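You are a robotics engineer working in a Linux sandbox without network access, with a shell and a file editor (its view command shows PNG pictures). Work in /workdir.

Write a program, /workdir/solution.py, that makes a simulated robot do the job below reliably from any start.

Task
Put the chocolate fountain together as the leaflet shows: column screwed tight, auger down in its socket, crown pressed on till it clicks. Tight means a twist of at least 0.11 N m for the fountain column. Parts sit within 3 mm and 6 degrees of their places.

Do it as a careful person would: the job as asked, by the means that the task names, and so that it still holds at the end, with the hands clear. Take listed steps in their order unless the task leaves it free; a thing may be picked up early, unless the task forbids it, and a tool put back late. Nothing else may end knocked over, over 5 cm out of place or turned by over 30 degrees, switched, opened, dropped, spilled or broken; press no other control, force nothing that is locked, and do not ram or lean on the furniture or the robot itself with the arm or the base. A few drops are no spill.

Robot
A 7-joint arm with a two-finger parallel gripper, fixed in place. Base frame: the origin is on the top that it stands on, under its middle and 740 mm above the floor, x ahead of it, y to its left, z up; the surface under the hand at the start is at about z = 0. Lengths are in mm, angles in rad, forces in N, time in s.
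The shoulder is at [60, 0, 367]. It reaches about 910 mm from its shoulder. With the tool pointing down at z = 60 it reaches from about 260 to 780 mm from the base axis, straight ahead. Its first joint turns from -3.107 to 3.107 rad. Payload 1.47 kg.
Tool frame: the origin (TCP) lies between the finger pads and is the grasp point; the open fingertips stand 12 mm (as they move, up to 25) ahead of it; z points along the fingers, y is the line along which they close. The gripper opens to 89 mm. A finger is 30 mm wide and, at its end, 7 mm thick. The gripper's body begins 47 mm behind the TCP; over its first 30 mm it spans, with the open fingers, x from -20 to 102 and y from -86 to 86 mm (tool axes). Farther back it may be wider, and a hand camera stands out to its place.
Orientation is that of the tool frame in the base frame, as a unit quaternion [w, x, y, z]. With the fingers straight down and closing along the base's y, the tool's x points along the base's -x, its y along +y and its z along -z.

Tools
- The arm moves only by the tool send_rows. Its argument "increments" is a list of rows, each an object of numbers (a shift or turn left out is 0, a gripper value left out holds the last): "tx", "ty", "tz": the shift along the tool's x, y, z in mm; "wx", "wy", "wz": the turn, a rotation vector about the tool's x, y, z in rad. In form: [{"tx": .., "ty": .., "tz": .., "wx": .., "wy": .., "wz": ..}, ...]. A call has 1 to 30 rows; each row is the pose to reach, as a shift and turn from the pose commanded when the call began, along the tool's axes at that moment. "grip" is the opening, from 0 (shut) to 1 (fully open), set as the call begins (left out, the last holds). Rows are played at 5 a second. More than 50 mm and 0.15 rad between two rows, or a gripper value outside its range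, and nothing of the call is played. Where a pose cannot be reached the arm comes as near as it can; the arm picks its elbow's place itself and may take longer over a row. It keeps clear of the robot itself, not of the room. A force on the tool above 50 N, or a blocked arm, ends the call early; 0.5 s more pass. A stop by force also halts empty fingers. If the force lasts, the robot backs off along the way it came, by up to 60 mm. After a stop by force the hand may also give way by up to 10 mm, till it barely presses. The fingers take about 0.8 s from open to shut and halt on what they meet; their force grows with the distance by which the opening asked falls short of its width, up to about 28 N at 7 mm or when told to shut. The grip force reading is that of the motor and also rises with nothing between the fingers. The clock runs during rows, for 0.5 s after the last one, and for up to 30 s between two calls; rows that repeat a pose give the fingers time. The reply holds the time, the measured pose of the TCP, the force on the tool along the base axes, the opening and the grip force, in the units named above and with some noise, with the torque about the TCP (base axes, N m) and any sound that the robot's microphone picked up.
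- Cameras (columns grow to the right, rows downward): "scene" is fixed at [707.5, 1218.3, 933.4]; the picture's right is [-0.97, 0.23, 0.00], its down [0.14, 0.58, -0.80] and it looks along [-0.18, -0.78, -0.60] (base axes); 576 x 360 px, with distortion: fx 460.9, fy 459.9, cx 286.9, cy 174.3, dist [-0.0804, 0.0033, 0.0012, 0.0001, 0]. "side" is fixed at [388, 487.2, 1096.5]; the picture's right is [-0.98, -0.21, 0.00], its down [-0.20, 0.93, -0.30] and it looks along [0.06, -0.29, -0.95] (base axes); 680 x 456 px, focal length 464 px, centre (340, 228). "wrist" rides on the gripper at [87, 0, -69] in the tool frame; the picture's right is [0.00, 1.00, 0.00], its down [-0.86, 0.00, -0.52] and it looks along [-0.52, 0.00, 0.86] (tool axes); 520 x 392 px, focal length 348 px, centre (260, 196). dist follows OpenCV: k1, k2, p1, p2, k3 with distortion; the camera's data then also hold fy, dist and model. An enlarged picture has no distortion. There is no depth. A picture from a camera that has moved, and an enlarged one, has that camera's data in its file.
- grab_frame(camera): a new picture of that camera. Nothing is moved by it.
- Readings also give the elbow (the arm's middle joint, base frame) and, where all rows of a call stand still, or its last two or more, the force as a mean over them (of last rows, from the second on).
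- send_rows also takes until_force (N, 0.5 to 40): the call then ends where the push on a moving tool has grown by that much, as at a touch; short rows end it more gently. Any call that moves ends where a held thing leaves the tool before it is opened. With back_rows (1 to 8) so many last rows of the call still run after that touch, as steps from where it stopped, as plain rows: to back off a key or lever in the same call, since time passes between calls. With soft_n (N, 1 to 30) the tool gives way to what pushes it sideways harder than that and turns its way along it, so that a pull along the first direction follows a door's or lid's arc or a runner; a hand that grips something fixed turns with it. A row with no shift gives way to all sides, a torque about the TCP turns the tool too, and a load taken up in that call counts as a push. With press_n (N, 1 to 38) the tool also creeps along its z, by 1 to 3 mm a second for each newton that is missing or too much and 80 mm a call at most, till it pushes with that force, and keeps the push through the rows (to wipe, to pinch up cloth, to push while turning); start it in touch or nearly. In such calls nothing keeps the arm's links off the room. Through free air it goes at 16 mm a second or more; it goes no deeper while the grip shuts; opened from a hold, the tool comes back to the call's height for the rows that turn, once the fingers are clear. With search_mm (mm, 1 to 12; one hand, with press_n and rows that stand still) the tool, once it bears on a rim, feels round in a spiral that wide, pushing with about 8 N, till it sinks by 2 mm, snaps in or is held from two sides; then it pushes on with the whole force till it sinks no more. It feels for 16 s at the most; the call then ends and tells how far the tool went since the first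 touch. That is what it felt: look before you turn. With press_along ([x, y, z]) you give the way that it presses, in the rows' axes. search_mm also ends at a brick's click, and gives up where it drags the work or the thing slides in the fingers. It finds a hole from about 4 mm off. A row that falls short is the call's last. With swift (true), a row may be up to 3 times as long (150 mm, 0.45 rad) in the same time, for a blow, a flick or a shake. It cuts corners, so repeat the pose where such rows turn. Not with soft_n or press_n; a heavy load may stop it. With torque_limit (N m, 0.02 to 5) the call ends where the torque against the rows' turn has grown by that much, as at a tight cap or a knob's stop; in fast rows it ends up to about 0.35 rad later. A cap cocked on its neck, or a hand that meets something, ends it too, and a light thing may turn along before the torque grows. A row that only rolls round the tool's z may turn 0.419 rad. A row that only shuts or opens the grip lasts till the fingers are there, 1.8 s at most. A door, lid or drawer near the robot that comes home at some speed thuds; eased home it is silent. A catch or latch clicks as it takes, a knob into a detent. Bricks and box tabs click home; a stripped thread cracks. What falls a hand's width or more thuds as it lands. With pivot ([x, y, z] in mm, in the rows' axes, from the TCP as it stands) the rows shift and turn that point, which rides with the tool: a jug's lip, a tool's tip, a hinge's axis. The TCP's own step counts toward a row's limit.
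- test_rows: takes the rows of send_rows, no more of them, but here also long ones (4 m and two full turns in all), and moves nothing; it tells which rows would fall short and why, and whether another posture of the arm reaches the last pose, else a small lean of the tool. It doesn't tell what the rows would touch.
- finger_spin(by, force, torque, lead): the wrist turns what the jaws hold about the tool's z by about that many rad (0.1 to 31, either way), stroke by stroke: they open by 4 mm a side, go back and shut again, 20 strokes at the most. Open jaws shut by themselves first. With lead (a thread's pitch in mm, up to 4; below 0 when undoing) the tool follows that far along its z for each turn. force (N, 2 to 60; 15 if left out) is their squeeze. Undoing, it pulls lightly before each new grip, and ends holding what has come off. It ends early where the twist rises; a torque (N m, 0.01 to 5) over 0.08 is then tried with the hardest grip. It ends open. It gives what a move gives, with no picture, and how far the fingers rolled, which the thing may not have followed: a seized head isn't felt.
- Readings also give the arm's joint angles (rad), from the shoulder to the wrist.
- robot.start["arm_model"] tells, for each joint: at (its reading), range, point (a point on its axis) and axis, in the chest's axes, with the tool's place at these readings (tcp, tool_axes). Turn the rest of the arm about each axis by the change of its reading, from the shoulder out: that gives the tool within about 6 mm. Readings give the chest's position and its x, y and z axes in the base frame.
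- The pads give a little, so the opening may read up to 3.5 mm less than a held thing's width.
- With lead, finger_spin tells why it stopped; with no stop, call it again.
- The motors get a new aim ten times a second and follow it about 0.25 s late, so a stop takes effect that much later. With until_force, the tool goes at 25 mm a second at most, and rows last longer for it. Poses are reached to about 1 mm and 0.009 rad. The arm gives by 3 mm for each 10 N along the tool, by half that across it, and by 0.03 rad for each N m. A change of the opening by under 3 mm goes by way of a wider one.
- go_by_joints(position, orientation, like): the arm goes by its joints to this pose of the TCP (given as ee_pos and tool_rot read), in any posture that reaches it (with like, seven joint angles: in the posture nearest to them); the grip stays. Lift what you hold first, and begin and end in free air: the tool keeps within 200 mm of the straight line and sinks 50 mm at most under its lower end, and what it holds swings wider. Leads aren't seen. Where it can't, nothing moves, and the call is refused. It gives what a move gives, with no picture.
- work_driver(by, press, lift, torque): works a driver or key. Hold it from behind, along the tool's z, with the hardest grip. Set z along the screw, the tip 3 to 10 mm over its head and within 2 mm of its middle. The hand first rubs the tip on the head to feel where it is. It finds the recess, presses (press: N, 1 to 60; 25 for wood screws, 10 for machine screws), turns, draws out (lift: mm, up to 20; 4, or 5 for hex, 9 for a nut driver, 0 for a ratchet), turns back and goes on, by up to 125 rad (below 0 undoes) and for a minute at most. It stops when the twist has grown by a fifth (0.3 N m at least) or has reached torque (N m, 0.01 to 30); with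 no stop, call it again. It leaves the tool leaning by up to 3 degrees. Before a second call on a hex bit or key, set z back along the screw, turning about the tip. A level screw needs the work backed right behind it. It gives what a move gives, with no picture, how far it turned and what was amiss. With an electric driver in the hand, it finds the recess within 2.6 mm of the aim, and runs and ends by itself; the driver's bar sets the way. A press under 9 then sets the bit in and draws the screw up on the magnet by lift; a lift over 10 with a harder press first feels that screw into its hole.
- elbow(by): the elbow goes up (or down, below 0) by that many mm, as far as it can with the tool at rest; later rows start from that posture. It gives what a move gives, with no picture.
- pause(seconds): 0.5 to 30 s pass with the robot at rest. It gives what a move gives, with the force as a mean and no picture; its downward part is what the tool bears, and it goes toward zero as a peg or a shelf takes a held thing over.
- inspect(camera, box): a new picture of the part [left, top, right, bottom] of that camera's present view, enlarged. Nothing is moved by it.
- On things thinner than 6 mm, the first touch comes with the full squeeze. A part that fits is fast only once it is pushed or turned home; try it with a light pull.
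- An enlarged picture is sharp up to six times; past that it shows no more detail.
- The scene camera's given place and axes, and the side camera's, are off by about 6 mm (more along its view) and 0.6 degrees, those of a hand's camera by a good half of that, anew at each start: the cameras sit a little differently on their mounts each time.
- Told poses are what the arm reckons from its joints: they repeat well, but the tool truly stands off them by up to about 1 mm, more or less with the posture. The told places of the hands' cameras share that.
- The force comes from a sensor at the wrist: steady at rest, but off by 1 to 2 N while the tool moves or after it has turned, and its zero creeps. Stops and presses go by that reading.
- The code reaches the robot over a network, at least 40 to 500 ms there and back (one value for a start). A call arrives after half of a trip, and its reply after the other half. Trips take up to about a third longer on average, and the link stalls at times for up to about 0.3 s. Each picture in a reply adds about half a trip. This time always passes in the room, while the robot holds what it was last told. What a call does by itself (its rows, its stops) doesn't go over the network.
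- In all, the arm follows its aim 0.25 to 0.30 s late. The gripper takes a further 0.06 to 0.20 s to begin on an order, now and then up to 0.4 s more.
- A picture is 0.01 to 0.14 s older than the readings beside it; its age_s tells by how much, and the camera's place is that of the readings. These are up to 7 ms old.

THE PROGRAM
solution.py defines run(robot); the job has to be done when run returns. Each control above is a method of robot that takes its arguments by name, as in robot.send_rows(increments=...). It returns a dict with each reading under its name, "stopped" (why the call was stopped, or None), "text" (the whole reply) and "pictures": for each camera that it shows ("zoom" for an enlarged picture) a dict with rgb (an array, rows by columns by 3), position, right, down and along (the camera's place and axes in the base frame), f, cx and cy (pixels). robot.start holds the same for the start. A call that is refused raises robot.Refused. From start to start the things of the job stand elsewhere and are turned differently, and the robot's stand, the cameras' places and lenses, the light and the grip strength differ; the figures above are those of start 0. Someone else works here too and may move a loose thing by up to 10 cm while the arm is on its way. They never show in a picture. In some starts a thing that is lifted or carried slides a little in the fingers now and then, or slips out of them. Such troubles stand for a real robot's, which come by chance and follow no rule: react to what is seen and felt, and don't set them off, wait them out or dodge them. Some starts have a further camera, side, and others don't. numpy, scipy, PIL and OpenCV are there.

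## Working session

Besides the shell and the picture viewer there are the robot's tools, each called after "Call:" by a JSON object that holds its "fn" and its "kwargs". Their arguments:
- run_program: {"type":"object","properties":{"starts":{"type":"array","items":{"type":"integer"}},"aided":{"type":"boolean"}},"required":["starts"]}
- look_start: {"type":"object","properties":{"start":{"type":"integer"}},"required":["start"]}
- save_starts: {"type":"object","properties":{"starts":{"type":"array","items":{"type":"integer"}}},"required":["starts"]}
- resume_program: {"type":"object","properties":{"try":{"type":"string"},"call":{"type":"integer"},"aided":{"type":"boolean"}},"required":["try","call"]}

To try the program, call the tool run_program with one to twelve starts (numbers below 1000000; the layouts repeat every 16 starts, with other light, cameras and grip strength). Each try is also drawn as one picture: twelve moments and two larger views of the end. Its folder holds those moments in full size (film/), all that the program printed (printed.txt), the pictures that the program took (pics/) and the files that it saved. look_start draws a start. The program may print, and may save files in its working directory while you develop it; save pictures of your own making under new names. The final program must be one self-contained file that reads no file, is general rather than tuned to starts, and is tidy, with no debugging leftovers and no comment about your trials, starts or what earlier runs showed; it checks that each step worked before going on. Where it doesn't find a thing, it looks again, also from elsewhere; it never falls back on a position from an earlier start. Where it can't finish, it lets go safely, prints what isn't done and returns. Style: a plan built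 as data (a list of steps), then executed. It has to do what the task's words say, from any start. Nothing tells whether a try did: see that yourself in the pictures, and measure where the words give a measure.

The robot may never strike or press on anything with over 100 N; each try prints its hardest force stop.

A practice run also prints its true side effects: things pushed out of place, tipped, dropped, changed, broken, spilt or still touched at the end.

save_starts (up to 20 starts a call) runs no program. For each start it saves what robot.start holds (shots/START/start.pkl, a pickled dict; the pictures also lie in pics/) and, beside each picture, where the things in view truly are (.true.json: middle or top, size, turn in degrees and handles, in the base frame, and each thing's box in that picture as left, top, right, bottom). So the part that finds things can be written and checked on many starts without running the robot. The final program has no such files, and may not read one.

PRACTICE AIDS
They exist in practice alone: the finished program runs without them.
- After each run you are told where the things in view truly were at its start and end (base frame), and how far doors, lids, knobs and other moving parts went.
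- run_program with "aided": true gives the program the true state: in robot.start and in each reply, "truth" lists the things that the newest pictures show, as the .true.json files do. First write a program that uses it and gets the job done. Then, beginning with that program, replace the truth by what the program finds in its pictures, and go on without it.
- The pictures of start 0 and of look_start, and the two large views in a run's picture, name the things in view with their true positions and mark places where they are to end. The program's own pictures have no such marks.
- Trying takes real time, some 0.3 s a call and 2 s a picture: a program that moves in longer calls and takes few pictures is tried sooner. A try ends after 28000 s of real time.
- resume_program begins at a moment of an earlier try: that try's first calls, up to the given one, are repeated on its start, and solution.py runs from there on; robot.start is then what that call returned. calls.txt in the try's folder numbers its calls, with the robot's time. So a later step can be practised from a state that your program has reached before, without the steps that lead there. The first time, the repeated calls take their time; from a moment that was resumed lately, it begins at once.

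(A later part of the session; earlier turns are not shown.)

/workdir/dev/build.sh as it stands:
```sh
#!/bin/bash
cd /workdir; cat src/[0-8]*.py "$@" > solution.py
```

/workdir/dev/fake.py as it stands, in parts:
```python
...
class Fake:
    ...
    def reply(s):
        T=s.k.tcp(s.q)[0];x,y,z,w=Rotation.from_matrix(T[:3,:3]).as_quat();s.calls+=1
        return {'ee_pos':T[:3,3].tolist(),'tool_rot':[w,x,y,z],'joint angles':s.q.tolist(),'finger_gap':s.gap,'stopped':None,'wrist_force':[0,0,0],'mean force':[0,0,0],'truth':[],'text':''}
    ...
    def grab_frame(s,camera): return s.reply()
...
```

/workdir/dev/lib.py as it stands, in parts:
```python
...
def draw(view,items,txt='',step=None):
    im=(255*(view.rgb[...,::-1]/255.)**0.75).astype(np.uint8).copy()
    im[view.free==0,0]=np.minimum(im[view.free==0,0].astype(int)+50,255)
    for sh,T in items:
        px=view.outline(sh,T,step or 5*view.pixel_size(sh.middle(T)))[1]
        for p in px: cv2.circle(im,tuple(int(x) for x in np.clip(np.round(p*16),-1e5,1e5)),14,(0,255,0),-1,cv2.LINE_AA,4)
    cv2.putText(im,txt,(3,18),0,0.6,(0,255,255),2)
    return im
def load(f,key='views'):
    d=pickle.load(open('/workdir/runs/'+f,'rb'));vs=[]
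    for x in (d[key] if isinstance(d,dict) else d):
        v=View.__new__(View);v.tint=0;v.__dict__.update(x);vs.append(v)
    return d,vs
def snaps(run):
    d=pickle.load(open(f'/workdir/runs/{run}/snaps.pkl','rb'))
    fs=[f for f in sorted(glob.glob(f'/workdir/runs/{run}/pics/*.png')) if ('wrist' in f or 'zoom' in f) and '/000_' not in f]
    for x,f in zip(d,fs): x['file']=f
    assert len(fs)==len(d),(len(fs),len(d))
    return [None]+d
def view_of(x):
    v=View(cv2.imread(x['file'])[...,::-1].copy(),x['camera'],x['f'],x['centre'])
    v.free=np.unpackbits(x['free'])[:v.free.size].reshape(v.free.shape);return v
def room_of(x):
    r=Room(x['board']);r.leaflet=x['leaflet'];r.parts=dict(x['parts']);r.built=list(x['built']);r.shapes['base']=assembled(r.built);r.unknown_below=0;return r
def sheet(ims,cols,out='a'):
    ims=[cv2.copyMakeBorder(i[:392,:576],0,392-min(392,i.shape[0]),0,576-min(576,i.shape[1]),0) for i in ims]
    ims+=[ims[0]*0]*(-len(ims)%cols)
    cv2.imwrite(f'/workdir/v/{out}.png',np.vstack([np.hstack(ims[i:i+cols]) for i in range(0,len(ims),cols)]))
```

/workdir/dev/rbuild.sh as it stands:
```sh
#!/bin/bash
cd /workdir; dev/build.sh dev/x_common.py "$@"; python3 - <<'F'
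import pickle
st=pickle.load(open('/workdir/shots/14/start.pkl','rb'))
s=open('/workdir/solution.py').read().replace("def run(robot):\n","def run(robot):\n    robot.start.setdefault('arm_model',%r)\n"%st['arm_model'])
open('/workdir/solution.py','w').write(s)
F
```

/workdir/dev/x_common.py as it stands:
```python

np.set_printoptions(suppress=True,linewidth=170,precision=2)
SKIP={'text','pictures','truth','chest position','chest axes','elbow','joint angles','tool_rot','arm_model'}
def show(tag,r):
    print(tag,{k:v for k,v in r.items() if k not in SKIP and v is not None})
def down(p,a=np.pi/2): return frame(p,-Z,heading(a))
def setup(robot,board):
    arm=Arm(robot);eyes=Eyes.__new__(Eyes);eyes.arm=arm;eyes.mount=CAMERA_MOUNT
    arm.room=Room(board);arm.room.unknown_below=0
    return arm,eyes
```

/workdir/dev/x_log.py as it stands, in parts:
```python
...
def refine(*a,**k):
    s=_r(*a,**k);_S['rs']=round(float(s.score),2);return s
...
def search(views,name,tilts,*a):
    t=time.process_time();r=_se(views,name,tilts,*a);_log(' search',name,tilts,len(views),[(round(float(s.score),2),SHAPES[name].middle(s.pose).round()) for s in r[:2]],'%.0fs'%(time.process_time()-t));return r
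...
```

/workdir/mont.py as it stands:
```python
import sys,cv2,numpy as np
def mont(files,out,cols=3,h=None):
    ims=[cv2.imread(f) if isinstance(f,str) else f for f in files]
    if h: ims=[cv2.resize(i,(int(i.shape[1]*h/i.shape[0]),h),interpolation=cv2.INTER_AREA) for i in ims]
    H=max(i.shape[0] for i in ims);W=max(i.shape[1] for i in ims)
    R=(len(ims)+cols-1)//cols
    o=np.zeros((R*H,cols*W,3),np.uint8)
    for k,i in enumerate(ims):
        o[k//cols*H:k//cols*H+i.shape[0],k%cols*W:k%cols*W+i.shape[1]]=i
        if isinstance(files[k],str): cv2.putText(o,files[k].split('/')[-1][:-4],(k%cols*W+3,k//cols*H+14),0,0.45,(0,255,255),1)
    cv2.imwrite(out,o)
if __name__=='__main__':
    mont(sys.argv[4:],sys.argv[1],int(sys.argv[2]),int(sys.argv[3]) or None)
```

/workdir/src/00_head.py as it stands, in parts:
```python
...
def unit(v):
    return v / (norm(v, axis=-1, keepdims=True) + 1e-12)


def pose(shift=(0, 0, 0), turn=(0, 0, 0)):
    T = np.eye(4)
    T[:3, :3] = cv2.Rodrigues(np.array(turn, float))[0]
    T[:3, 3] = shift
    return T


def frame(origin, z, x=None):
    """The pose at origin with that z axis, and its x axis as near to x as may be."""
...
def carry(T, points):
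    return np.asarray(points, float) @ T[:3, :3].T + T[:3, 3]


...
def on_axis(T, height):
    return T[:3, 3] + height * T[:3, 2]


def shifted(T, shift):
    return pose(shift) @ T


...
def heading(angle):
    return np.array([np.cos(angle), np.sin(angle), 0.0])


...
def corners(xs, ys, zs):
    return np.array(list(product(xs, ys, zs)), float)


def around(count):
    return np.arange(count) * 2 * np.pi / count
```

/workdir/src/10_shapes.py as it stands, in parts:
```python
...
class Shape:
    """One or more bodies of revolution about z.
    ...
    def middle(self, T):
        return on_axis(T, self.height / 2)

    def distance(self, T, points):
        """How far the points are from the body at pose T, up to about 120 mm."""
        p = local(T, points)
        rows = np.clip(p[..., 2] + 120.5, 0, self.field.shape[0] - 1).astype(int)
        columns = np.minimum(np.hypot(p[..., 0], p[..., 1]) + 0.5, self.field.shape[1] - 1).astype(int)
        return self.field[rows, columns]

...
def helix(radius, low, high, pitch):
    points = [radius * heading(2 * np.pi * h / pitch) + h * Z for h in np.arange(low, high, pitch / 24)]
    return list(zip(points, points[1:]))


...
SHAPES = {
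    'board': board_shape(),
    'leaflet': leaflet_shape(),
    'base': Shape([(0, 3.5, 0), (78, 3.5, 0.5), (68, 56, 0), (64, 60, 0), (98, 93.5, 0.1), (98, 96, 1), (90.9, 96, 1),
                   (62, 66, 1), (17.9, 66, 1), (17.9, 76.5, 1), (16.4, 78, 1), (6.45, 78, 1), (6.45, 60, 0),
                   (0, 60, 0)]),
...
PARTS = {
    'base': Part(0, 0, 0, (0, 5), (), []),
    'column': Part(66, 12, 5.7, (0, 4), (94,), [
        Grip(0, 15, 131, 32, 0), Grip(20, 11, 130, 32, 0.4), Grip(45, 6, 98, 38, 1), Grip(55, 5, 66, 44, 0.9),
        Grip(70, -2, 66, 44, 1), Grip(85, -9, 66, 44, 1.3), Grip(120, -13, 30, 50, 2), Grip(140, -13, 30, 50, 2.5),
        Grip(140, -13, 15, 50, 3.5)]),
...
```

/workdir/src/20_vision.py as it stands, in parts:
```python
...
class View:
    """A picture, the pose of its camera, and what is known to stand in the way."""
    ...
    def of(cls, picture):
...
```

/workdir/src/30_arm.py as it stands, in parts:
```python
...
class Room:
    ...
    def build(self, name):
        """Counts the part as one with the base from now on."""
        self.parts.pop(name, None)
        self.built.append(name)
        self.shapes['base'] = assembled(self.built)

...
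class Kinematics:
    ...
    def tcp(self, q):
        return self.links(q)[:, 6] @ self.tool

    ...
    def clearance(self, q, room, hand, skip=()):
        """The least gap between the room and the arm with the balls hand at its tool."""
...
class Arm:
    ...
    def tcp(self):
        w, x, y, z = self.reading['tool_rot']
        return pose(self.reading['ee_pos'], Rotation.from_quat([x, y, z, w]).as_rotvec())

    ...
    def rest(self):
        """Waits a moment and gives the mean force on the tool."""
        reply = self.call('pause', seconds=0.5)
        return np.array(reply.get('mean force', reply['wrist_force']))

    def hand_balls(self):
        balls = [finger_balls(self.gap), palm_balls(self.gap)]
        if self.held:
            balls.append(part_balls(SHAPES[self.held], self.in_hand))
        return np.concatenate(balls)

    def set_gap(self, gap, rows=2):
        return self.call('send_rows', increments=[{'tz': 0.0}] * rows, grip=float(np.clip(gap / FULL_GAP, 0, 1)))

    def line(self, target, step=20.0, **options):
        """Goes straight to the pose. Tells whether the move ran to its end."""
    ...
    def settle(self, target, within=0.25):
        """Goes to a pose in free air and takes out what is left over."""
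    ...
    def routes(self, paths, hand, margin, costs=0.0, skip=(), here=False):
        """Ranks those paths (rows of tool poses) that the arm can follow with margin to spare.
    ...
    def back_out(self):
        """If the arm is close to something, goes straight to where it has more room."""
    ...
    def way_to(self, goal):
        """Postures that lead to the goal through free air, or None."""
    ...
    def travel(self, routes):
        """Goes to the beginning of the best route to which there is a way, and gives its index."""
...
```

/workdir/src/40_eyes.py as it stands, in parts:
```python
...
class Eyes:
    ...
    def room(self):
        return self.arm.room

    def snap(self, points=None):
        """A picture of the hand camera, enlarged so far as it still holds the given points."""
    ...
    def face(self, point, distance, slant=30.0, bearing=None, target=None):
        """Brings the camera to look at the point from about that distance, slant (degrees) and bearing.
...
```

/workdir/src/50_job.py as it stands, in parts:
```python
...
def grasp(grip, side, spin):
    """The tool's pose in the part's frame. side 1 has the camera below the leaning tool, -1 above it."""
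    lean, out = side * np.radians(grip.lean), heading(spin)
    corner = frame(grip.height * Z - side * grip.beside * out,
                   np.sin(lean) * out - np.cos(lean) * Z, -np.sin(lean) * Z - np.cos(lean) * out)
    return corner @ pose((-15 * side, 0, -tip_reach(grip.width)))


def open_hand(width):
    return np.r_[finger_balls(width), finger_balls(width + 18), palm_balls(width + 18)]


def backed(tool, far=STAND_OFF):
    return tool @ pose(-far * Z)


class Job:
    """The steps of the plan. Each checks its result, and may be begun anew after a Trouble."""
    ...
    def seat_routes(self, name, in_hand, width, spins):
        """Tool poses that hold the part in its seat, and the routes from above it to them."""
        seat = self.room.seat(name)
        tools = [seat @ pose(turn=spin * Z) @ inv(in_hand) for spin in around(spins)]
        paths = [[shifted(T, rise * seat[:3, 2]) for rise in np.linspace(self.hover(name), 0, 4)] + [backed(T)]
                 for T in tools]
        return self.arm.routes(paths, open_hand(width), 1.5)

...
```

View /workdir/v/a.png

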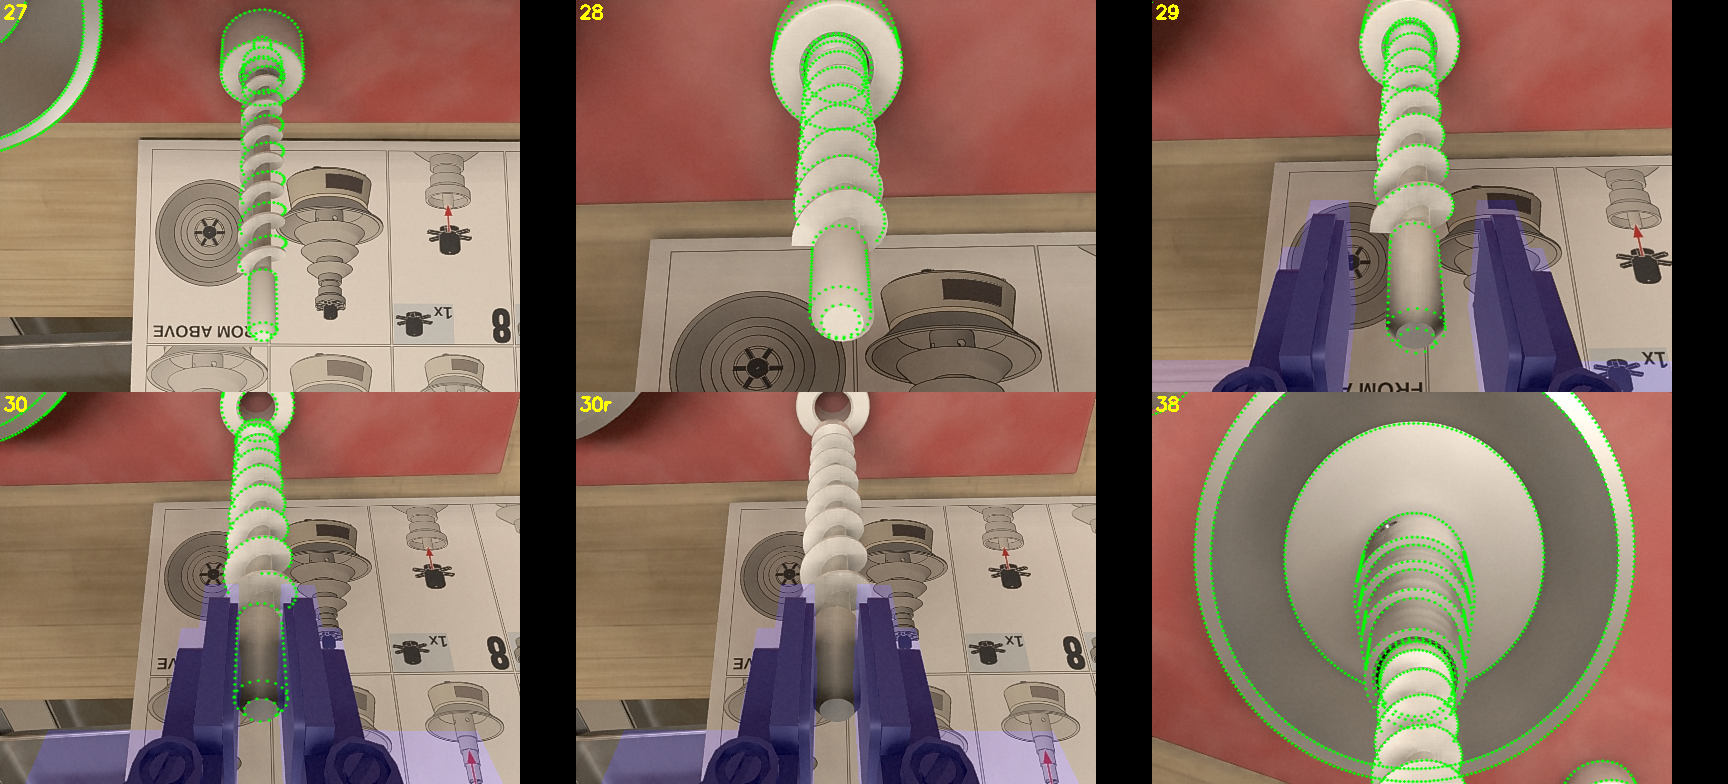

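```bash
cd /workdir && grep -h "spot.*auger" runs/021*/log.txt | cut -c1-110; cat > dev/t9.py <<'E'
from lib import *
import re
from scipy.optimize import minimize
def mk(R,pitch,th,r,rc,hc):
    return Shape([(0, 0, 0), (5, 0, 0.3), (5, 18, 0), (R, 18, 1), (R, 26, 1), (9, 26, 0), (9, 160, 0),
                    (4.5, 160, 0), (4.5, 167.5, 0), (r, 169.5, 0.5), (r, hc, 0.5), (rc, 200, 1), (0, 200, 0)],
                   fins=helix(R, 29, 164, pitch), fin_thickness=th,spin_period=2 * np.pi,
                   envelope=[(0, 0), (5, 0), (5, 18), (11, 18), (11, 166), (6, 169), (6, 200), (0, 200)])
D=[]
for s in (14,4,1,9):
    S=snaps(f'021_start{s}')
    ns=[int(n) for n in re.findall(r'spot#(\d+) auger',open(f'/workdir/runs/021_start{s}/log.txt').read())][:3]
    for n in ns:
        T=S[n+1]['parts'].get('auger',S[n]['parts']['auger']);D.append((view_of(S[n]),frame(SHAPES['auger'].middle(T)*[1,1,0]+10*Z,Z,T[:3,0]),[(SHAPES['holder'],S[n]['parts']['holder'])]))
def ev(p,show=False):
    sh=mk(*p);o=[]
    for v,T,ot in D:
        a=refine([v],sh,T,ot,slack=(30,30,.02,1e-5,1e-5,.5));b=refine([v],sh,a.pose,ot,blur=.6)
        u=unit((v.eye-T[:3,3])*[1,1,0])
        o.append((a.score,b.score,np.degrees(b.pose[:3,2]@u),b.pose[2,3]-10))
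    o=np.array(o).reshape(4,3,4).mean(0);print(np.array(p),o.T.ravel())
p0=[11,20,0,6,3.7,197]
ev(p0)
for i,ds in enumerate([(-.3,-.15,.15,.3,.5),(-.2,-.1,.1,.2),(-1.5,1.5),(-.1,.1),(-.2,.2,.4),(-.7,.7)]):
    for d in ds:
        p=list(p0);p[i]+=d;ev(p)
E
python3 dev/t9.py
```

```text
 240.2  spot#27 auger 0.49 [ 590.3 -318.   109.9] ax[-0.  2.] t2.0 d [ 0.4  6.7 -0.1]
 243.4  spot#28 auger 0.55 [ 591.1 -323.5  111.1] ax[0.4 0.6] t0.8 d [ 0.8 -5.4  1.1]
 253.0  spot#29 auger 0.53 [ 591.  -323.3  112.4] ax[0.7 0.8] t1.1 d [-0.1  0.1  1.3]
 277.1  spot#27 auger 0.46 [ 664.1 -330.7  110.9] ax[-0.   0.9] t0.9 d [-0.5 -0.9  0.9]
 282.1  spot#28 auger 0.51 [ 664.6 -330.2  111.5] ax[0.1 0.1] t0.1 d [0.5 0.6 0.6]
 294.4  spot#29 auger 0.62 [ 664.5 -328.8  112.4] ax[0.  0.9] t0.9 d [-0.1  1.3  0.9]
 257.3  spot#28 auger 0.57 [ 565.2 -329.8  111.1] ax[0.3 0.7] t0.8 d [0.3 0.2 1.1]
 261.1  spot#29 auger 0.60 [ 565.3 -329.6  112.7] ax[0.2 0.4] t0.5 d [0.2 0.2 1.5]
 271.5  spot#30 auger 0.56 [ 566.  -328.7  113.2] ax[0.5 0.9] t1.0 d [0.6 0.9 0.6]
 227.8  spot#27 auger 0.48 [ 614.7 -281.2  110.9] ax[-0.1  0.8] t0.8 d [ 0.9 -1.6  1. ]
 231.1  spot#28 auger 0.47 [ 614.3 -280.3  111.3] ax[0.  0.2] t0.2 d [-0.4  0.9  0.4]
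 240.7  spot#29 auger 0.53 [ 615.6 -279.3  112.4] ax[0.7 0.7] t1.0 d [1.3 0.9 1.1]
[ 11.   20.    0.    6.    3.7 197. ] [0.47 0.48 0.42 0.54 0.57 0.5  1.58 0.74 0.88 3.45 5.59 2.43]
[ 10.7  20.    0.    6.    3.7 197. ] [0.42 0.42 0.35 0.5  0.55 0.45 2.24 0.91 0.98 6.39 8.34 3.2 ]
[ 10.85  20.     0.     6.     3.7  197.  ] [0.44 0.45 0.38 0.53 0.57 0.47 1.93 0.86 0.92 5.02 7.19 2.78]
[ 11.15  20.     0.     6.     3.7  197.  ] [0.48 0.51 0.45 0.54 0.58 0.53 1.24 0.63 0.75 1.94 4.03 1.94]
[ 11.3  20.    0.    6.    3.7 197. ] [0.49 0.51 0.46 0.54 0.55 0.53 0.91 0.47 0.58 0.58 2.22 1.13]
[ 11.5  20.    0.    6.    3.7 197. ] [ 0.47  0.48  0.47  0.53  0.54  0.51  0.26  0.21  0.23 -2.27 -0.57 -0.49]
[ 11.   19.8   0.    6.    3.7 197. ] [0.45 0.49 0.41 0.53 0.57 0.48 1.2  0.65 0.39 3.77 5.72 1.3 ]
[ 11.   19.9   0.    6.    3.7 197. ] [0.46 0.49 0.42 0.53 0.59 0.51 1.38 0.66 0.75 3.35 5.32 2.49]
[ 11.   20.1   0.    6.    3.7 197. ] [0.44 0.47 0.4  0.54 0.57 0.52 1.73 0.82 1.04 3.   5.96 2.95]
[ 11.   20.2   0.    6.    3.7 197. ] [0.43 0.46 0.38 0.55 0.57 0.52 2.07 0.85 1.15 3.42 5.89 3.05]
[ 11.   20.   -1.5   6.    3.7 197. ] [0.44 0.47 0.4  0.49 0.58 0.5  1.88 0.85 0.95 4.9  6.36 2.82]
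[ 11.   20.    1.5   6.    3.7 197. ] [ 0.47  0.49  0.42  0.53  0.57  0.49  0.73  0.69  0.66 -0.41  4.9   1.74]
[ 11.   20.    0.    5.9   3.7 197. ] [0.45 0.46 0.41 0.53 0.57 0.5  1.7  0.84 0.96 3.85 6.24 2.86]
[ 11.   20.    0.    6.1   3.7 197. ] [0.48 0.49 0.42 0.55 0.57 0.5  1.47 0.64 0.74 2.99 4.88 1.88]
[ 11.   20.    0.    6.    3.5 197. ] [0.46 0.47 0.42 0.54 0.57 0.53 1.61 0.73 0.94 3.61 5.73 3.2 ]
[ 11.   20.    0.    6.    3.9 197. ] [0.46 0.49 0.42 0.54 0.58 0.5  1.58 0.75 0.78 3.27 5.15 2.01]
[ 11.   20.    0.    6.    4.1 197. ] [0.46 0.49 0.42 0.54 0.58 0.5  1.55 0.71 0.83 3.17 4.91 2.38]
[ 11.   20.    0.    6.    3.7 196.3] [0.46 0.47 0.42 0.54 0.58 0.52 1.6  0.71 0.92 3.53 5.56 2.75]
[ 11.   20.    0.    6.    3.7 197.7] [0.46 0.48 0.41 0.54 0.58 0.5  1.61 0.73 0.89 3.38 5.3  2.59]
```

```bash
cd /workdir && python3 - <<'E'
s=open('dev/t9.py').read()
s=s[:s.index('p0=[')]+'''
for R in (11.3,11.4,11.5):
  for th in (0.6,1.2,1.8):
    for r in (6,6.1): ev([R,20,th,r,3.7,197])
'''
open('dev/t9.py','w').write(s)
E
python3 dev/t9.py; grep -n -A22 "== set the col" runs/021_start4/log.txt | cut -c1-200;  grep -A70 "== put on the large" runs/021_start9/log.txt | cut -c1-200 | sed 's/the force on the tool changed.*got/TOUCH/'
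```

```text
[ 11.3  20.    0.6   6.    3.7 197. ] [ 0.49  0.5   0.46  0.53  0.54  0.51  0.47  0.4   0.47 -1.23  1.76  0.74]
[ 11.3  20.    0.6   6.1   3.7 197. ] [ 0.5   0.52  0.48  0.55  0.56  0.53  0.32  0.38  0.42 -1.75  1.36  0.59]
[ 11.3  20.    1.2   6.    3.7 197. ] [ 0.47  0.5   0.45  0.52  0.53  0.5  -0.    0.35  0.35 -3.5   1.38  0.3 ]
[ 11.3  20.    1.2   6.1   3.7 197. ] [ 0.48  0.52  0.47  0.53  0.55  0.52 -0.07  0.32  0.34 -3.47  1.02  0.38]
[ 11.3  20.    1.8   6.    3.7 197. ] [ 0.45  0.49  0.44  0.51  0.53  0.49 -0.42  0.26  0.22 -5.12  0.9  -0.1 ]
[ 11.3  20.    1.8   6.1   3.7 197. ] [ 0.46  0.51  0.46  0.51  0.54  0.5  -0.3   0.26  0.23 -4.88  0.72 -0.19]
[ 11.4  20.    0.6   6.    3.7 197. ] [ 0.46  0.5   0.46  0.52  0.54  0.51  0.2   0.27  0.3  -2.58  0.11 -0.15]
[ 11.4  20.    0.6   6.1   3.7 197. ] [ 0.48  0.51  0.47  0.53  0.55  0.52  0.09  0.3   0.3  -2.81  0.34 -0.16]
[ 11.4  20.    1.2   6.    3.7 197. ] [ 0.45  0.5   0.45  0.52  0.53  0.5  -0.3   0.24  0.16 -4.81  0.   -0.76]
[ 11.4  20.    1.2   6.1   3.7 197. ] [ 0.46  0.51  0.46  0.53  0.54  0.5  -0.28  0.21  0.21 -4.74 -0.32 -0.55]
[ 11.4  20.    1.8   6.    3.7 197. ] [ 0.43  0.47  0.43  0.5   0.53  0.48 -0.84  0.17  0.08 -7.12 -0.44 -1.08]
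[ 11.4  20.    1.8   6.1   3.7 197. ] [ 0.43  0.5   0.45  0.5   0.54  0.48 -0.75  0.12  0.12 -6.76 -0.69 -0.82]
[ 11.5  20.    0.6   6.    3.7 197. ] [ 0.45  0.48  0.45  0.52  0.52  0.5  -0.18  0.18  0.11 -4.22 -0.78 -0.92]
[ 11.5  20.    0.6   6.1   3.7 197. ] [ 0.47  0.49  0.47  0.53  0.54  0.51 -0.22  0.12  0.16 -4.46 -1.14 -0.79]
[ 11.5  20.    1.2   6.    3.7 197. ] [ 0.43  0.47  0.43  0.51  0.51  0.49 -0.69  0.12 -0.03 -6.48 -1.26 -1.59]
[ 11.5  20.    1.2   6.1   3.7 197. ] [ 0.44  0.48  0.45  0.53  0.53  0.5  -0.65  0.09  0.04 -6.3  -1.38 -1.31]
[ 11.5  20.    1.8   6.    3.7 197. ] [ 0.42  0.47  0.42  0.49  0.52  0.47 -1.32  0.09 -0.09 -9.03 -1.48 -1.9 ]
[ 11.5  20.    1.8   6.1   3.7 197. ] [ 0.43  0.49  0.43  0.5   0.53  0.48 -1.11  0.02 -0.01 -8.24 -2.02 -1.53]
11:  76.2 == set the column on the base call 47
12-  97.3  spot#14 column 0.65 [ 453.3 -375.2   92.6] ax[0. 0.] t0.0 d [-0.7 -0.9 -0.4]
13- 101.1  spot#15 column 0.73 [ 453.8 -374.3   92.8] ax[0. 0.] t0.0 d [0.5 0.8 0.2]
14- 111.3  spot#16 column 0.72 [ 453.8 -374.3   92.6] ax[0.1 0. ] t0.1 d [-0.1  0.  -0.1]
15- 120.6  picked column True lean -0 gap 31.7
16- 121.9  hand#17 True 0.72 d [ 0.1  0.1 -0. ] [-0.2  0.1 -0. ] y0.2 gap 31.7
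17- 123.7 !! set_down there is no place to put the column down
18- 137.6  hand#18 True 0.7 d [-0. -0.  0.] [ 0. -0.  0.] y0.1 gap 31.7
19- 144.8  hand#19 True 0.73 d [-1.   0.   0.4] [-0.  -0.5  0. ] y0.1 gap 31.0
20- 146.7  fount#20 True 0.69 d [-0.3 -0.4 -0.1]
21- 153.8  hand#21 True 0.72 d [-0.  0. -0.] [-0. -0. -0.] y0.1 gap 31.0
22- 155.7  fount#22 True 0.74 d [ 0.1  0.7 -0.1]
23- 162.0   call 89 send_rows stopped in row 10: the force on the tool changed by as much as was asked; the commanded pose now lies on the row's line, as far along as the tool got None [] [399.6, -230
24- 162.0  lower ('column', 0) True 5.9
25- 174.7  misfit#24 column [6. 0.] [0.75, 0.6] [ 399.8 -230.8   10.3] ax[-0.  0.] t0.1
26- 174.7 == screw the column tight call 97
27- 181.7  spot#25 column 0.62 [ 399.8 -230.4  165.1] ax[0.1 0.1] t0.1 d [-0.4 -0.5  0.2]
28- 240.6   call 109 finger_spin the twist at the wrist rose to the torque asked for None [] [400.1, -230.4, 232.9] F [0.4, 0.0, -0.1] M [-0.02, 0.03, -0.01] gap 47.2 12.549
29- 251.3  misfit#27 column [0.1 0. ] [0.75, 0.58] [ 399.8 -230.5   10.1] ax[-0.  0.] t0.1
30- 251.3 == lower the auger into its socket call 116
31- 257.3  spot#28 auger 0.57 [ 565.2 -329.8  111.1] ax[0.3 0.7] t0.8 d [0.3 0.2 1.1]
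32- 261.1  spot#29 auger 0.60 [ 565.3 -329.6  112.7] ax[0.2 0.4] t0.5 d [0.2 0.2 1.5]
33- 271.5  spot#30 auger 0.56 [ 566.  -328.7  113.2] ax[0.5 0.9] t1.0 d [0.6 0.9 0.6]
 692.7 == put on the large tier call 325
 698.6  spot#68 large tier 0.76 [ 731.7 -270.7   27.3] ax[-0.  -0.1] t0.1 d [1.  0.1 0.3]
 702.5  spot#69 large tier 0.69 [ 731.7 -270.9   28. ] ax[-0.1  0.2] t0.3 d [-0.  -0.2  0.7]
 709.0  spot#70 large tier 0.64 [ 731.6 -270.8   27.5] ax[-0.2  0.1] t0.2 d [-0.1  0.2 -0.5]
 717.7  picked large tier True lean 45 gap 52.0
 718.8  hand#71 True 0.6 d [0.3 0.2 0.8] [ 0.   0.8 -0. ] y-0.0 gap 52.0
 718.8 !! call go_by_joints was refused: it found no way there; nothing moved
 718.8 !! call go_by_joints was refused: it found no way there; nothing moved
 725.1  hand#72 True 0.57 d [-0.4 -0.  -0.6] [-0.  -0.8  0. ] y-0.0 gap 52.0
 726.7  fount#73 True 0.57 d [ 0.3 -0.2 -0. ]
 737.0  hand#74 True 0.58 d [-0.2 -0.   0.1] [ 0.  -0.2 -0.1] y-0.0 gap 52.0
 738.6  fount#75 True 0.54 d [0.  0.1 0. ]
 748.1   call 361 send_rows stopped in row 29: TOUCH None [] [456.0, -180.3
 748.1  lower ('large tier', 0) True 0.0
 759.1  misfit#77 large tier [0.5 0.1] [0.64, 0.6] [ 449.1 -180.5   10.4] ax[0.1 0.1] t0.1
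 759.1 == put on the medium tier call 369
 767.5  spot#78 medium tier 0.71 [  68.3 -261.9   21.5] ax[-7.3 -0. ] t7.3 d [ 0.4 -1.6  0.2]
 773.9  spot#79 medium tier 0.74 [  67.3 -261.9   21.8] ax[-7.1  0.1] t7.1 d [-1.  -0.   0.2]
 781.5  spot#80 medium tier 0.67 [  67.4 -261.8   21.7] ax[-6.9 -0.2] t6.9 d [ 0.1  0.1 -0.1]
 790.2  picked medium tier True lean 30 gap 46.4
 791.4  hand#81 True 0.78 d [-0.2  0.8 -0.1] [ 0.  -0.1 -0. ] y0.1 gap 46.4
 803.0   call 393 send_rows stopped in row 9: TOUCH None [] [20.4, -330.1, 
 808.1  set_down medium tier [  23.9 -329.1   15.7] ax[-0.3 -0.2] t0.3
 813.3  spot#82 medium tier 0.80 [  24.8 -329.7   15.5] ax[-0.2 -0.2] t0.3 d [ 0.9 -0.6 -0.2]
 818.8  spot#83 medium tier 0.79 [  24.2 -329.1   15.8] ax[ 0.1 -0. ] t0.1 d [-0.6  0.6  0.3]
 826.3  spot#84 medium tier 0.75 [  23.9 -329.    15.5] ax[-0.1 -0.2] t0.2 d [-0.3  0.  -0.2]
 834.8  picked medium tier True lean 30 gap 46.8
 835.9  hand#85 True 0.8 d [-0.3 -0.8  0. ] [ 0.  0. -0.] y-0.0 gap 46.8
 847.9   call 418 send_rows stopped in row 9: TOUCH None [] [19.7, -330.8, 
 853.3  set_down medium tier [  23.3 -328.6   15.6] ax[-0.1 -0.1] t0.1
 859.9  spot#86 medium tier 0.80 [  25.  -328.5   15.5] ax[-0.3 -0.3] t0.4 d [ 1.7  0.1 -0.1]
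 865.3  spot#87 medium tier 0.80 [  23.6 -328.4   15.6] ax[ 0.1 -0. ] t0.1 d [-1.4  0.2  0.1]
 872.9  spot#88 medium tier 0.09 [  15.3 -335.    15.3] ax[1.8 2.2] t2.9 d [-8.3 -6.6 -0.3]
 875.4 !! pick the medium tier is no longer where it was seen
 882.1  spot#89 medium tier 0.06 [  39.6 -335.1   15.5] ax[-7.8 -3.7] t8.7 d [16.  -6.7 -0.1]
 887.3  search medium tier (0, 9) 1 [(0.72, array([ -23., -414.,   14.])), (0.18, array([ -32., -426.,   13.]))] 1s
 891.7  spot#91 medium tier 0.80 [ -22.4 -414.8   14.6] ax[-0.   0.1] t0.1 d [ 0.3 -0.5  0.8]
 895.8  spot#92 medium tier 0.82 [ -22.6 -414.9   15.6] ax[ 0.1 -0.1] t0.1 d [-0.2 -0.1  1. ]
 905.0  spot#93 medium tier 0.77 [ -22.7 -415.    15.3] ax[-0.1  0. ] t0.1 d [-0.1 -0.2 -0.3]
 913.5  picked medium tier True lean 30 gap 46.4
 914.6  hand#94 True 0.78 d [-0.1 -0.4 -0. ] [-0.1 -0.   0.1] y0.0 gap 46.4
 927.8   call 466 send_rows stopped in row 9: TOUCH None [] [-29.5, -329.3,
 933.1  set_down medium tier [ -26.2 -328.3   15.5] ax[-0.3 -0.3] t0.4
 938.4  spot#95 medium tier 0.80 [ -25.1 -328.9   15.6] ax[-0.3 -0.2] t0.3 d [ 1.1 -0.6  0. ]
 943.7  spot#96 medium tier 0.79 [ -26.1 -328.1   15.7] ax[ 0.1 -0. ] t0.1 d [-1.   0.8  0.2]
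 953.0  spot#97 medium tier 0.75 [ -26.2 -328.    15.4] ax[-0.1 -0.1] t0.1 d [-0.1  0.1 -0.3]
 961.4  picked medium tier True lean 30 gap 46.4
 962.6  hand#98 True 0.8 d [ 0.1  0.4 -0.2] [-0.  0.  0.] y0.0 gap 46.4
 974.8   call 493 send_rows stopped in row 9: TOUCH None [] [-28.5, -330.6,
 980.1  set_down medium tier [ -25.6 -329.    15.7] ax[0.2 0.2] t0.2
 986.9  spot#99 medium tier 0.81 [ -24.6 -329.    15.1] ax[-0.2 -0.3] t0.3 d [ 1.  -0.  -0.6]
 993.1  spot#100 medium tier 0.79 [ -25.5 -328.9   15.6] ax[ 0. -0.] t0.0 d [-0.9  0.1  0.5]
1003.2  spot#101 medium tier 0.75 [ -25.5 -328.6   15.3] ax[-0.1 -0. ] t0.1 d [ 0.   0.3 -0.3]
1011.5  picked medium tier True lean 30 gap 46.4
1012.6  hand#102 True 0.8 d [-0.1  0.6 -0.3] [ 0.   0.1 -0. ] y0.1 gap 46.4
1025.1   call 521 send_rows stopped in row 10: TOUCH None [] [-30.0, -330.3
1030.5  set_down medium tier [ -27.  -328.6   15.6] ax[-0.  0.] t0.0
1037.1  spot#103 medium tier 0.81 [ -26.4 -329.    15.2] ax[-0.1 -0.3] t0.3 d [ 0.7 -0.4 -0.4]
1042.6  spot#104 medium tier 0.79 [ -26.6 -328.4   15.5] ax[0. 0.] t0.0 d [-0.2  0.5  0.3]
1051.7  spot#105 medium tier 0.76 [ -26.8 -328.3   15.4] ax[-0.  -0.1] t0.1 d [-0.2  0.1 -0.1]
1060.2  picked medium tier True lean 30 gap 46.4
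1061.3  hand#106 True 0.79 d [ 0.2  0.  -0.6] [ 0.1 -0.  -0. ] y0.2 gap 46.4
1074.3   call 549 send_rows stopped in row 10: TOUCH None [] [-29.7, -330.3
1079.5  set_down medium tier [ -26.5 -328.5   15.4] ax[-0.1 -0. ] t0.1
1079.5 == take the hand away call 551
```

```bash
cd /workdir && cat >> dev/fake.py <<'E'
def job_at(run,n):
    x=snaps(run)[n];s=int(run.split('start')[1]);f=Fake(s%16);f.q=x['q'];f.gap=x['gap'];job=Job(f);a=job.arm
    a.reading=f.reply();a.room=room_of(x);a.held=x['held'];a.in_hand=x['in_hand'];job.eyes.mount=x['mount']
    return job
E
cat > dev/t10.py <<'E'
from fake import *
for run,n in (('021_start4',17),('021_start9',81),('021_start9',106)):
    job=job_at(run,n);a=job.arm
    R=job.seat_routes(a.held,a.in_hand,a.gap,24)
    print(run,n,a.joints,a.model.clearance(a.joints,a.room,a.hand_balls()),len(R))
    a.back_out();print(a.joints)
    for r in R[:8]:
        t=time.time();w=a.way_to(r.joints);print(round(r.cost,2),r.joints,a.model.clearance(r.joints,a.room,a.hand_balls()),w if w is None else len(w),round(time.time()-t,1))
print(a.model.limits)
E
python3 dev/t10.py
```

```text
021_start4 17 [-0.74  0.34 -0.02  1.88  0.01  0.92 -0.76] [12.62] 23
[-0.72  0.3  -0.02  1.92  0.01  0.92 -0.74]
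0.17 [-0.59 -0.15  0.    2.33  0.    0.96 -0.59] [41.93] None 0.1
0.17 [-0.59 -0.15  0.    2.33 -0.    0.96 -0.33] [41.93] None 0.1
0.17 [-0.6  -0.15 -0.    2.33  0.    0.96 -0.85] [41.93] None 0.1
0.17 [-0.6  -0.15 -0.    2.33  0.    0.96 -1.12] [41.93] None 0.1
0.18 [-0.6  -0.15 -0.    2.33  0.    0.96 -1.38] [41.93] None 0.1
0.18 [-0.59 -0.15  0.    2.33 -0.    0.96 -0.06] [41.93] None 0.1
0.19 [-0.6  -0.15 -0.    2.33  0.01  0.96 -1.64] [41.93] None 0.1
0.19 [-0.59 -0.15  0.    2.33 -0.    0.96  0.2 ] [41.93] None 0.1
021_start9 81 [-1.45  0.16 -0.1   2.52 -0.    0.97 -0.28] [52.68] 19
[-1.45  0.16 -0.1   2.52 -0.    0.97 -0.28]
1.0 [-0.46  0.32  0.    1.57  0.03  1.78  0.07] [50.5] None 0.1
1.01 [-0.39  0.31 -0.01  1.58 -0.07  1.77 -0.13] [50.5] None 0.1
1.02 [-0.53  0.29  0.01  1.61  0.13  1.75  0.26] [32.35] None 0.1
1.04 [-0.32  0.29 -0.01  1.62 -0.17  1.74 -0.32] [50.5] None 0.1
1.06 [-0.26  0.23 -0.02  1.7  -0.26  1.67 -0.51] [50.5] None 0.1
1.09 [-0.21  0.16 -0.02  1.81 -0.35  1.58 -0.68] [50.5] None 0.1
1.11 [-0.17  0.07 -0.02  1.93 -0.43  1.46 -0.86] [50.5] None 0.1
1.12 [-0.71  0.    0.02  2.03  0.49  1.38  0.98] [21.8] None 0.1
021_start9 106 [-1.99  0.31 -0.02  2.33  0.36  0.97  0.34] [35.08] 20
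[-1.99  0.31 -0.02  2.33  0.36  0.97  0.34]
1.02 [-0.46  0.31  0.    1.58  0.04  1.76  0.06] [50.5] None 0.3
1.03 [-0.39  0.31 -0.01  1.59 -0.06  1.76 -0.13] [50.5] None 0.3
1.04 [-0.53  0.29  0.01  1.62  0.13  1.73  0.26] [33.81] None 0.3
1.06 [-0.32  0.28 -0.01  1.63 -0.16  1.72 -0.32] [50.5] None 0.3
1.08 [-0.26  0.23 -0.02  1.71 -0.25  1.66 -0.51] [50.5] None 0.3
1.11 [-0.21  0.16 -0.02  1.81 -0.34  1.57 -0.69] [50.5] None 0.4
1.12 [-0.7  -0.    0.02  2.03  0.48  1.36  0.98] [23.84] None 0.3
1.13 [-0.18  0.07 -0.02  1.93 -0.42  1.46 -0.87] [50.5] None 0.4
[[-3.05 -2.02 -3.05 -0.05 -3.05 -1.66 -3.05]
 [ 3.05  2.06  3.05  3.16  3.05  3.11  3.05]]
```

```bash
cd /workdir && cat > dev/t10.py <<'E'
from fake import *
for run,n in (('021_start9',81),):
    job=job_at(run,n);a=job.arm
    R=job.seat_routes(a.held,a.in_hand,a.gap,24)
    q=np.linspace(a.joints,R[0].joints,20)
    print(a.model.clearance(q,a.room,a.hand_balls()));print(a.model.tcp(q)[:,:3,3].T.round())
    print({k:v[:3,3].round() for k,v in a.room.parts.items()})
    T=a.model.tcp(q)[5];hb=a.hand_balls();p=carry(T,hb[:,:3]);d=a.room.distance(p)-hb[:,3];print(p[d.argmin()],d.min())
E
python3 dev/t10.py
```

```text
[ 52.68  38.03  24.34  11.6   -0.19 -11.01 -20.77 -29.07 -34.85 -36.22 -33.54 -35.93 -47.98 -47.98 -35.82 -21.62  -5.47   3.39  24.42  50.5 ]
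[[  63.   80.   98.  117.  138.  160.  182.  205.  228.  252.  275.  298.  321.  343.  364.  385.  404.  421.  437.  452.]
 [-265. -277. -288. -298. -306. -311. -315. -317. -317. -314. -310. -303. -295. -284. -271. -257. -240. -223. -203. -182.]
 [ 123.  132.  141.  150.  160.  171.  181.  192.  204.  215.  227.  239.  252.  264.  277.  290.  303.  317.  330.  343.]]
{'base': array([ 449., -181.,   10.]), 'holder': array([ 614., -280.,   10.]), 'small tier': array([281., -65.,   9.]), 'crown': array([598., -25.,   1.]), 'guide': array([ 279., -236.,   10.])}
[ 111.86 -317.57  118.35] 106.35559125661378
```

```bash
cd /workdir && grep -h "lower ('auger" runs/021_start9/log.txt runs/021_start4/log.txt | awk '{printf "%s %s | ",$4,$6}'; echo; tail -3 runs/021_start14/calls.txt; cat > dev/x_c.py <<'E'
def run(robot):
    arm,eyes=setup(robot,pose((500,-255,0),np.pi*Z))
    eyes.lens=View.of(robot.grab_frame(camera='wrist')['pictures']['wrist'])
    arm.room.parts['base']=pose((500,-230,10));arm.room.build('column');arm.set_gap(89)
    r=robot.grab_frame(camera='wrist')
    eyes.face(np.array([580,-1,11.]),300,4);eyes.snap()
    eyes.face(np.array([580,-1,11.]),300,4);v=eyes.snap()
    arm.room.leaflet=pose((790,-415,0),np.pi*Z)
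    T=search([v],'auger',(90,),[np.array([580,-1,0.])],arm.room)[0].pose
    p=on_axis(T,9);b=np.arctan2(-T[1,2],-T[0,2])
    for sl,bb in((4,0),(58,0),(58,1.2),(58,-1.2)):
        eyes.face(p,190,sl,b+bb);eyes.snap(p+corners(*[(-18,18)]*3))
    p=np.array([500,-230,80.])
    arm.travel(arm.routes([[frame(p+290*Z,-Z,heading(a))@inv(eyes.mount)] for a in around(12)],arm.hand_balls(),10));eyes.snap(p+corners(*[(-18,18)]*3))
E
dev/rbuild.sh dev/x_c.py
```

```text
0) 46.2 | 3) 16.1 | 5) 16.0 | 0) 53.5 | 3) 15.6 | 5) 15.8 | 0) 47.0 | 3) 15.4 | 5) 15.7 | 0) 61.7 | 3) 2.5 | 5) 2.4 | 0) 17.2 | 3) 15.5 | 5) 16.1 | 0) 53.3 | 3) 16.3 | 5) 16.2 | 0) 63.4 | 3) 16.0 | 5) 16.0 | 0) 65.3 | 3) 16.3 | 5) 15.9 | 0) 61.1 | 3) 15.6 | 5) 15.8 | 0) 57.1 | 3) 23.9 | 5) 20.9 | 0) 57.9 | 3) 7.3 | 5) 7.6 | 
460 1167.3 s send_rows
461 1171.4 s send_rows
462 1174.7 s go_by_joints
```

Call:
{"fn": "resume_program", "kwargs": {"try": "021_start14", "call": 462}}

```text
start 14: the simulator could not run this start; take another
```

```bash
cd /workdir && cat > dev/x_c.py <<'E'
def run(robot):
    arm,eyes=setup(robot,pose((500,-255,0),np.pi*Z))
    eyes.lens=View.of(robot.start['pictures']['wrist'])
    arm.room.parts.update({'base':pose((500,-230,10)),'auger':pose((665,-330,10)),'column':pose((342,-274,10))})
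    arm.room.leaflet=pose((790,-415,0),np.pi*Z)
    p=np.array([500,-230,80.])
    arm.travel(arm.routes([[frame(p+160*Z,-Z,heading(a))@inv(eyes.mount)] for a in around(12)],arm.hand_balls(),10));eyes.snap(p+corners(*[(-14,14)]*3))
    for b in (0,2,4):
        eyes.face(p,170,18,b);eyes.snap(p+corners(*[(-14,14)]*3))
    p=np.array([790,-490,130.]);eyes.face(p,400,58,1.57);eyes.snap(p+corners((-200,200),(0,),(-130,130)))
    eyes.snap(p+corners((0,200),(-30,),(0,130)))
E
dev/rbuild.sh dev/x_c.py
```

```text
(no output)
```

Call:
{"fn": "run_program", "kwargs": {"starts": [14], "aided": true}}

```text
start 14: the program ran to its end; ended at 40 s after 19 calls; force stops 0; side effects: none; picture: runs/023_start14/film.png
truly, at the start (base frame, mm): fountain base middle [500.0, -230.0, 58.0], turned 180.0 degrees; fountain auger middle [665.0, -330.0, 110.0], turned 180.0 degrees; large fountain tier middle [801.0, -233.0, 28.0], turned 79.0 degrees; medium fountain tier middle [194.0, -310.0, 26.0], turned 166.0 degrees; small fountain tier middle [330.0, -185.0, 24.0], turned 180.0 degrees; auger guide middle [215.0, -180.0, 26.0], turned 180.0 degrees; fountain column middle [342.0, -274.0, 93.0], turned 123.0 degrees; fountain crown middle [649.0, -98.0, 20.0], turned 173.0 degrees; red work board middle [500.0, -255.0, 20.0], turned 180.0 degrees
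truly, at the end (base frame, mm): fountain base middle [500.0, -230.0, 58.0], turned 180.0 degrees; fountain auger middle [665.0, -330.0, 110.0], turned 180.0 degrees; large fountain tier middle [801.0, -233.0, 28.0], turned 79.0 degrees; medium fountain tier middle [194.0, -310.0, 26.0], turned 166.0 degrees; small fountain tier middle [330.0, -185.0, 24.0], turned 180.0 degrees; auger guide middle [215.0, -180.0, 26.0], turned 180.0 degrees; fountain column middle [342.0, -274.0, 93.0], turned 123.0 degrees; fountain crown middle [649.0, -98.0, 20.0], turned 173.0 degrees; chocolate fountain leaflet middle [790.0, -512.0, 133.0], turned 180.0 degrees; red work board middle [500.0, -255.0, 20.0], turned 180.0 degrees
```

```bash
cd /workdir && python3 mont.py v/a.png 3 392 $(ls -d runs/*_start14 | tail -1)/pics/*zoom.png
```

```text
(no output)
```

View /workdir/v/a.png

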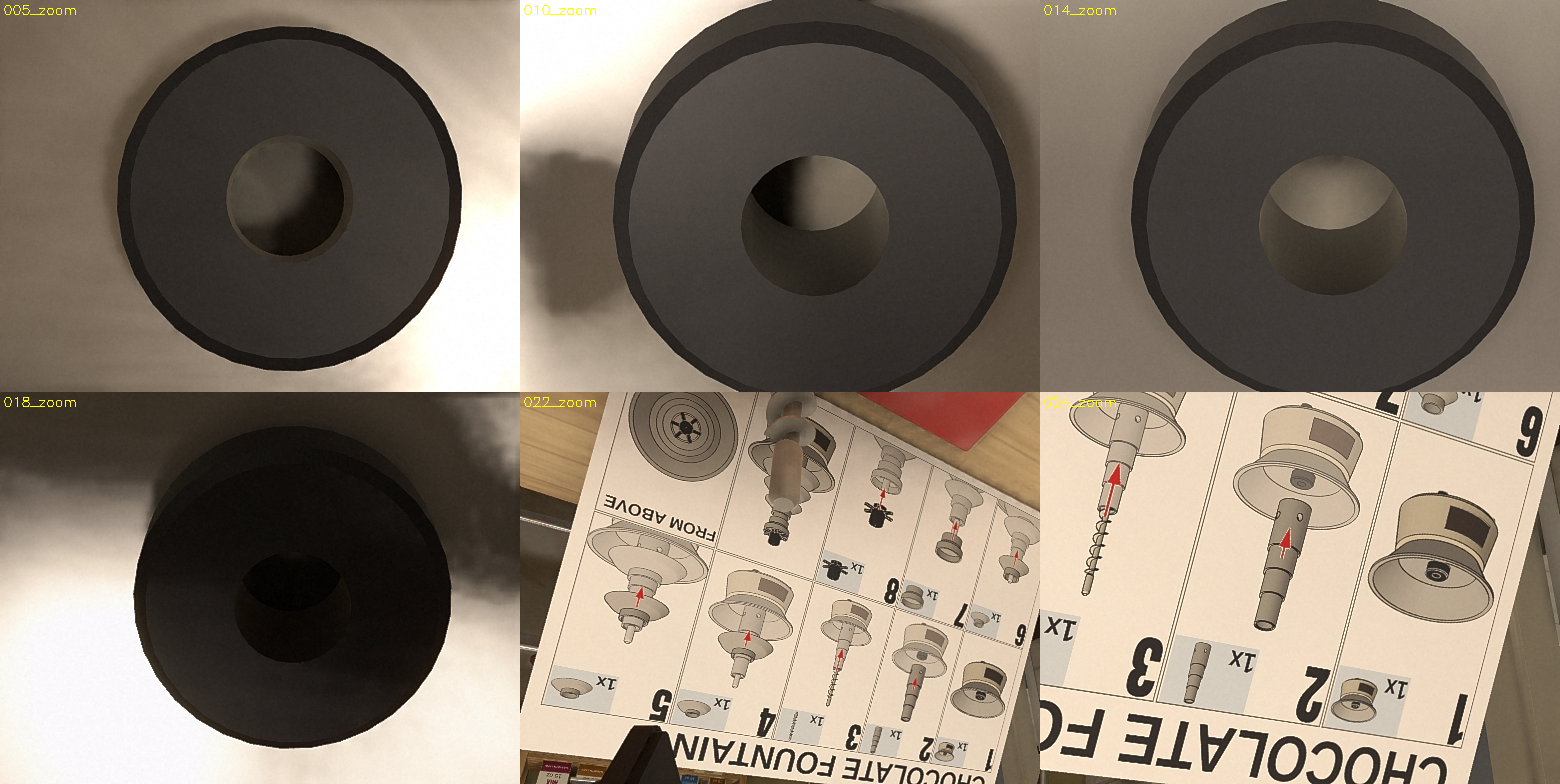

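```bash
cd /workdir && python3 - <<'E'
import sys;sys.path[:0]=['/workdir/dev']
from lib import *
d,vs=load('018_start14/v.pkl')
ims=[draw(vs[2],[])]
S=snaps('021_start14')
im=cv2.imread('/workdir/runs/023_start14/pics/022_zoom.png');ims.append(cv2.resize(im[290:350,215:295],None,fx=6.5,fy=6.5,interpolation=cv2.INTER_CUBIC))
print(sorted(os.listdir('/workdir/runs/021_start14/film')))
sheet(ims,2)
E
```

```text
['00_0s.png', '01_32s.png', '02_72s.png', '03_108s.png', '04_156s.png', '05_273s.png', '06_386s.png', '07_543s.png', '08_757s.png', '09_891s.png', '10_1047s.png', '11_1175s.png']
```

View /workdir/v/a.png

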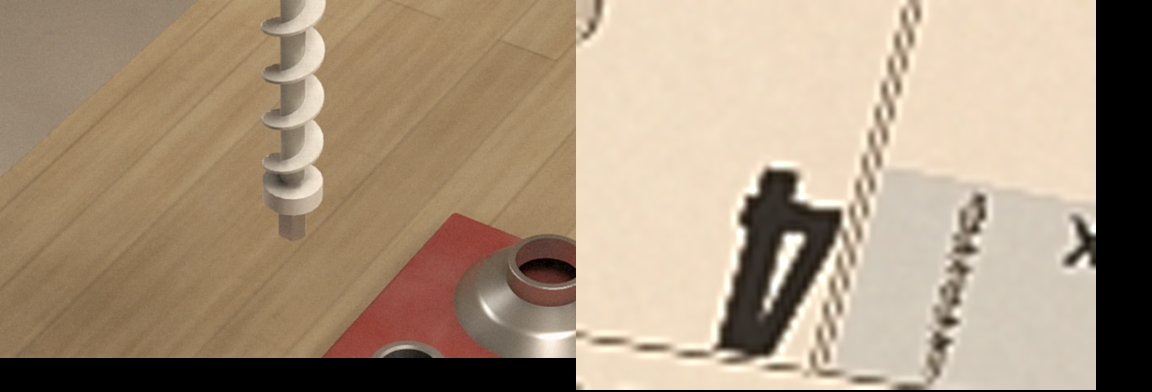

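```bash
cd /workdir && cat > dev/x_c.py <<'E'
def tr(robot,*ns):
    r=robot.grab_frame(camera='wrist')
    print([(t['name'],t['centre'],t['yaw'],t['tilt']) for t in r['truth'] if any(n in t['name'] for n in ns)])
def run(robot):
    arm,eyes=setup(robot,pose((500,-255,0),np.pi*Z))
    arm.room.parts.update({'base':pose((500,-230,10)),'auger':pose((665,-330,10))});arm.room.build('column')
    arm.room.leaflet=pose((790,-415,0),np.pi*Z);arm.line(shifted(arm.tcp,70*Z))
    Gs=[arm.room.parts['auger']@grasp(PARTS['auger'].grips[0],1,s) for s in around(24)]
    arm.set_gap(30);G=Gs[arm.travel(arm.routes([[backed(G),G] for G in Gs],open_hand(12),2,skip=('auger',)))]
    arm.settle(backed(G));arm.settle(G);arm.set_gap(0,4);arm.held='auger';arm.in_hand=inv(arm.tcp)@arm.room.parts.pop('auger')
    arm.line(shifted(G,260*Z));S=shifted(G,(-165,100,60));arm.line(shifted(S,200*Z));arm.settle(shifted(S,200*Z))
    arm.line(shifted(S,100*Z),step=5,until_force=6)
    for h in (80,60,50,40,30,22):
        arm.line(shifted(S,h*Z),step=3,until_force=8);print(h,arm.tcp[:3,3]-S[:3,3],arm.rest(),arm.reading['moment'])
    tr(robot,'n auger')
    for a,dx,dy in [(0,0,0),(15,0,0),(30,0,0),(45,0,0),(60,0,0),(0,1,0),(0,-1,0),(0,0,1),(0,0,-1)]:
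        T=shifted(S,(dx,dy,0))@pose(turn=np.radians(a)*Z);arm.line(shifted(arm.tcp,(S[2,3]+22-arm.tcp[2,3])*Z),step=5);arm.line(shifted(T,22*Z))
        arm.line(shifted(T,-4*Z),step=1.5,until_force=5);print(a,dx,dy,arm.tcp[:3,3]-S[:3,3],arm.rest(),arm.reading['moment'])
E
dev/rbuild.sh dev/x_c.py
```

```text
(no output)
```

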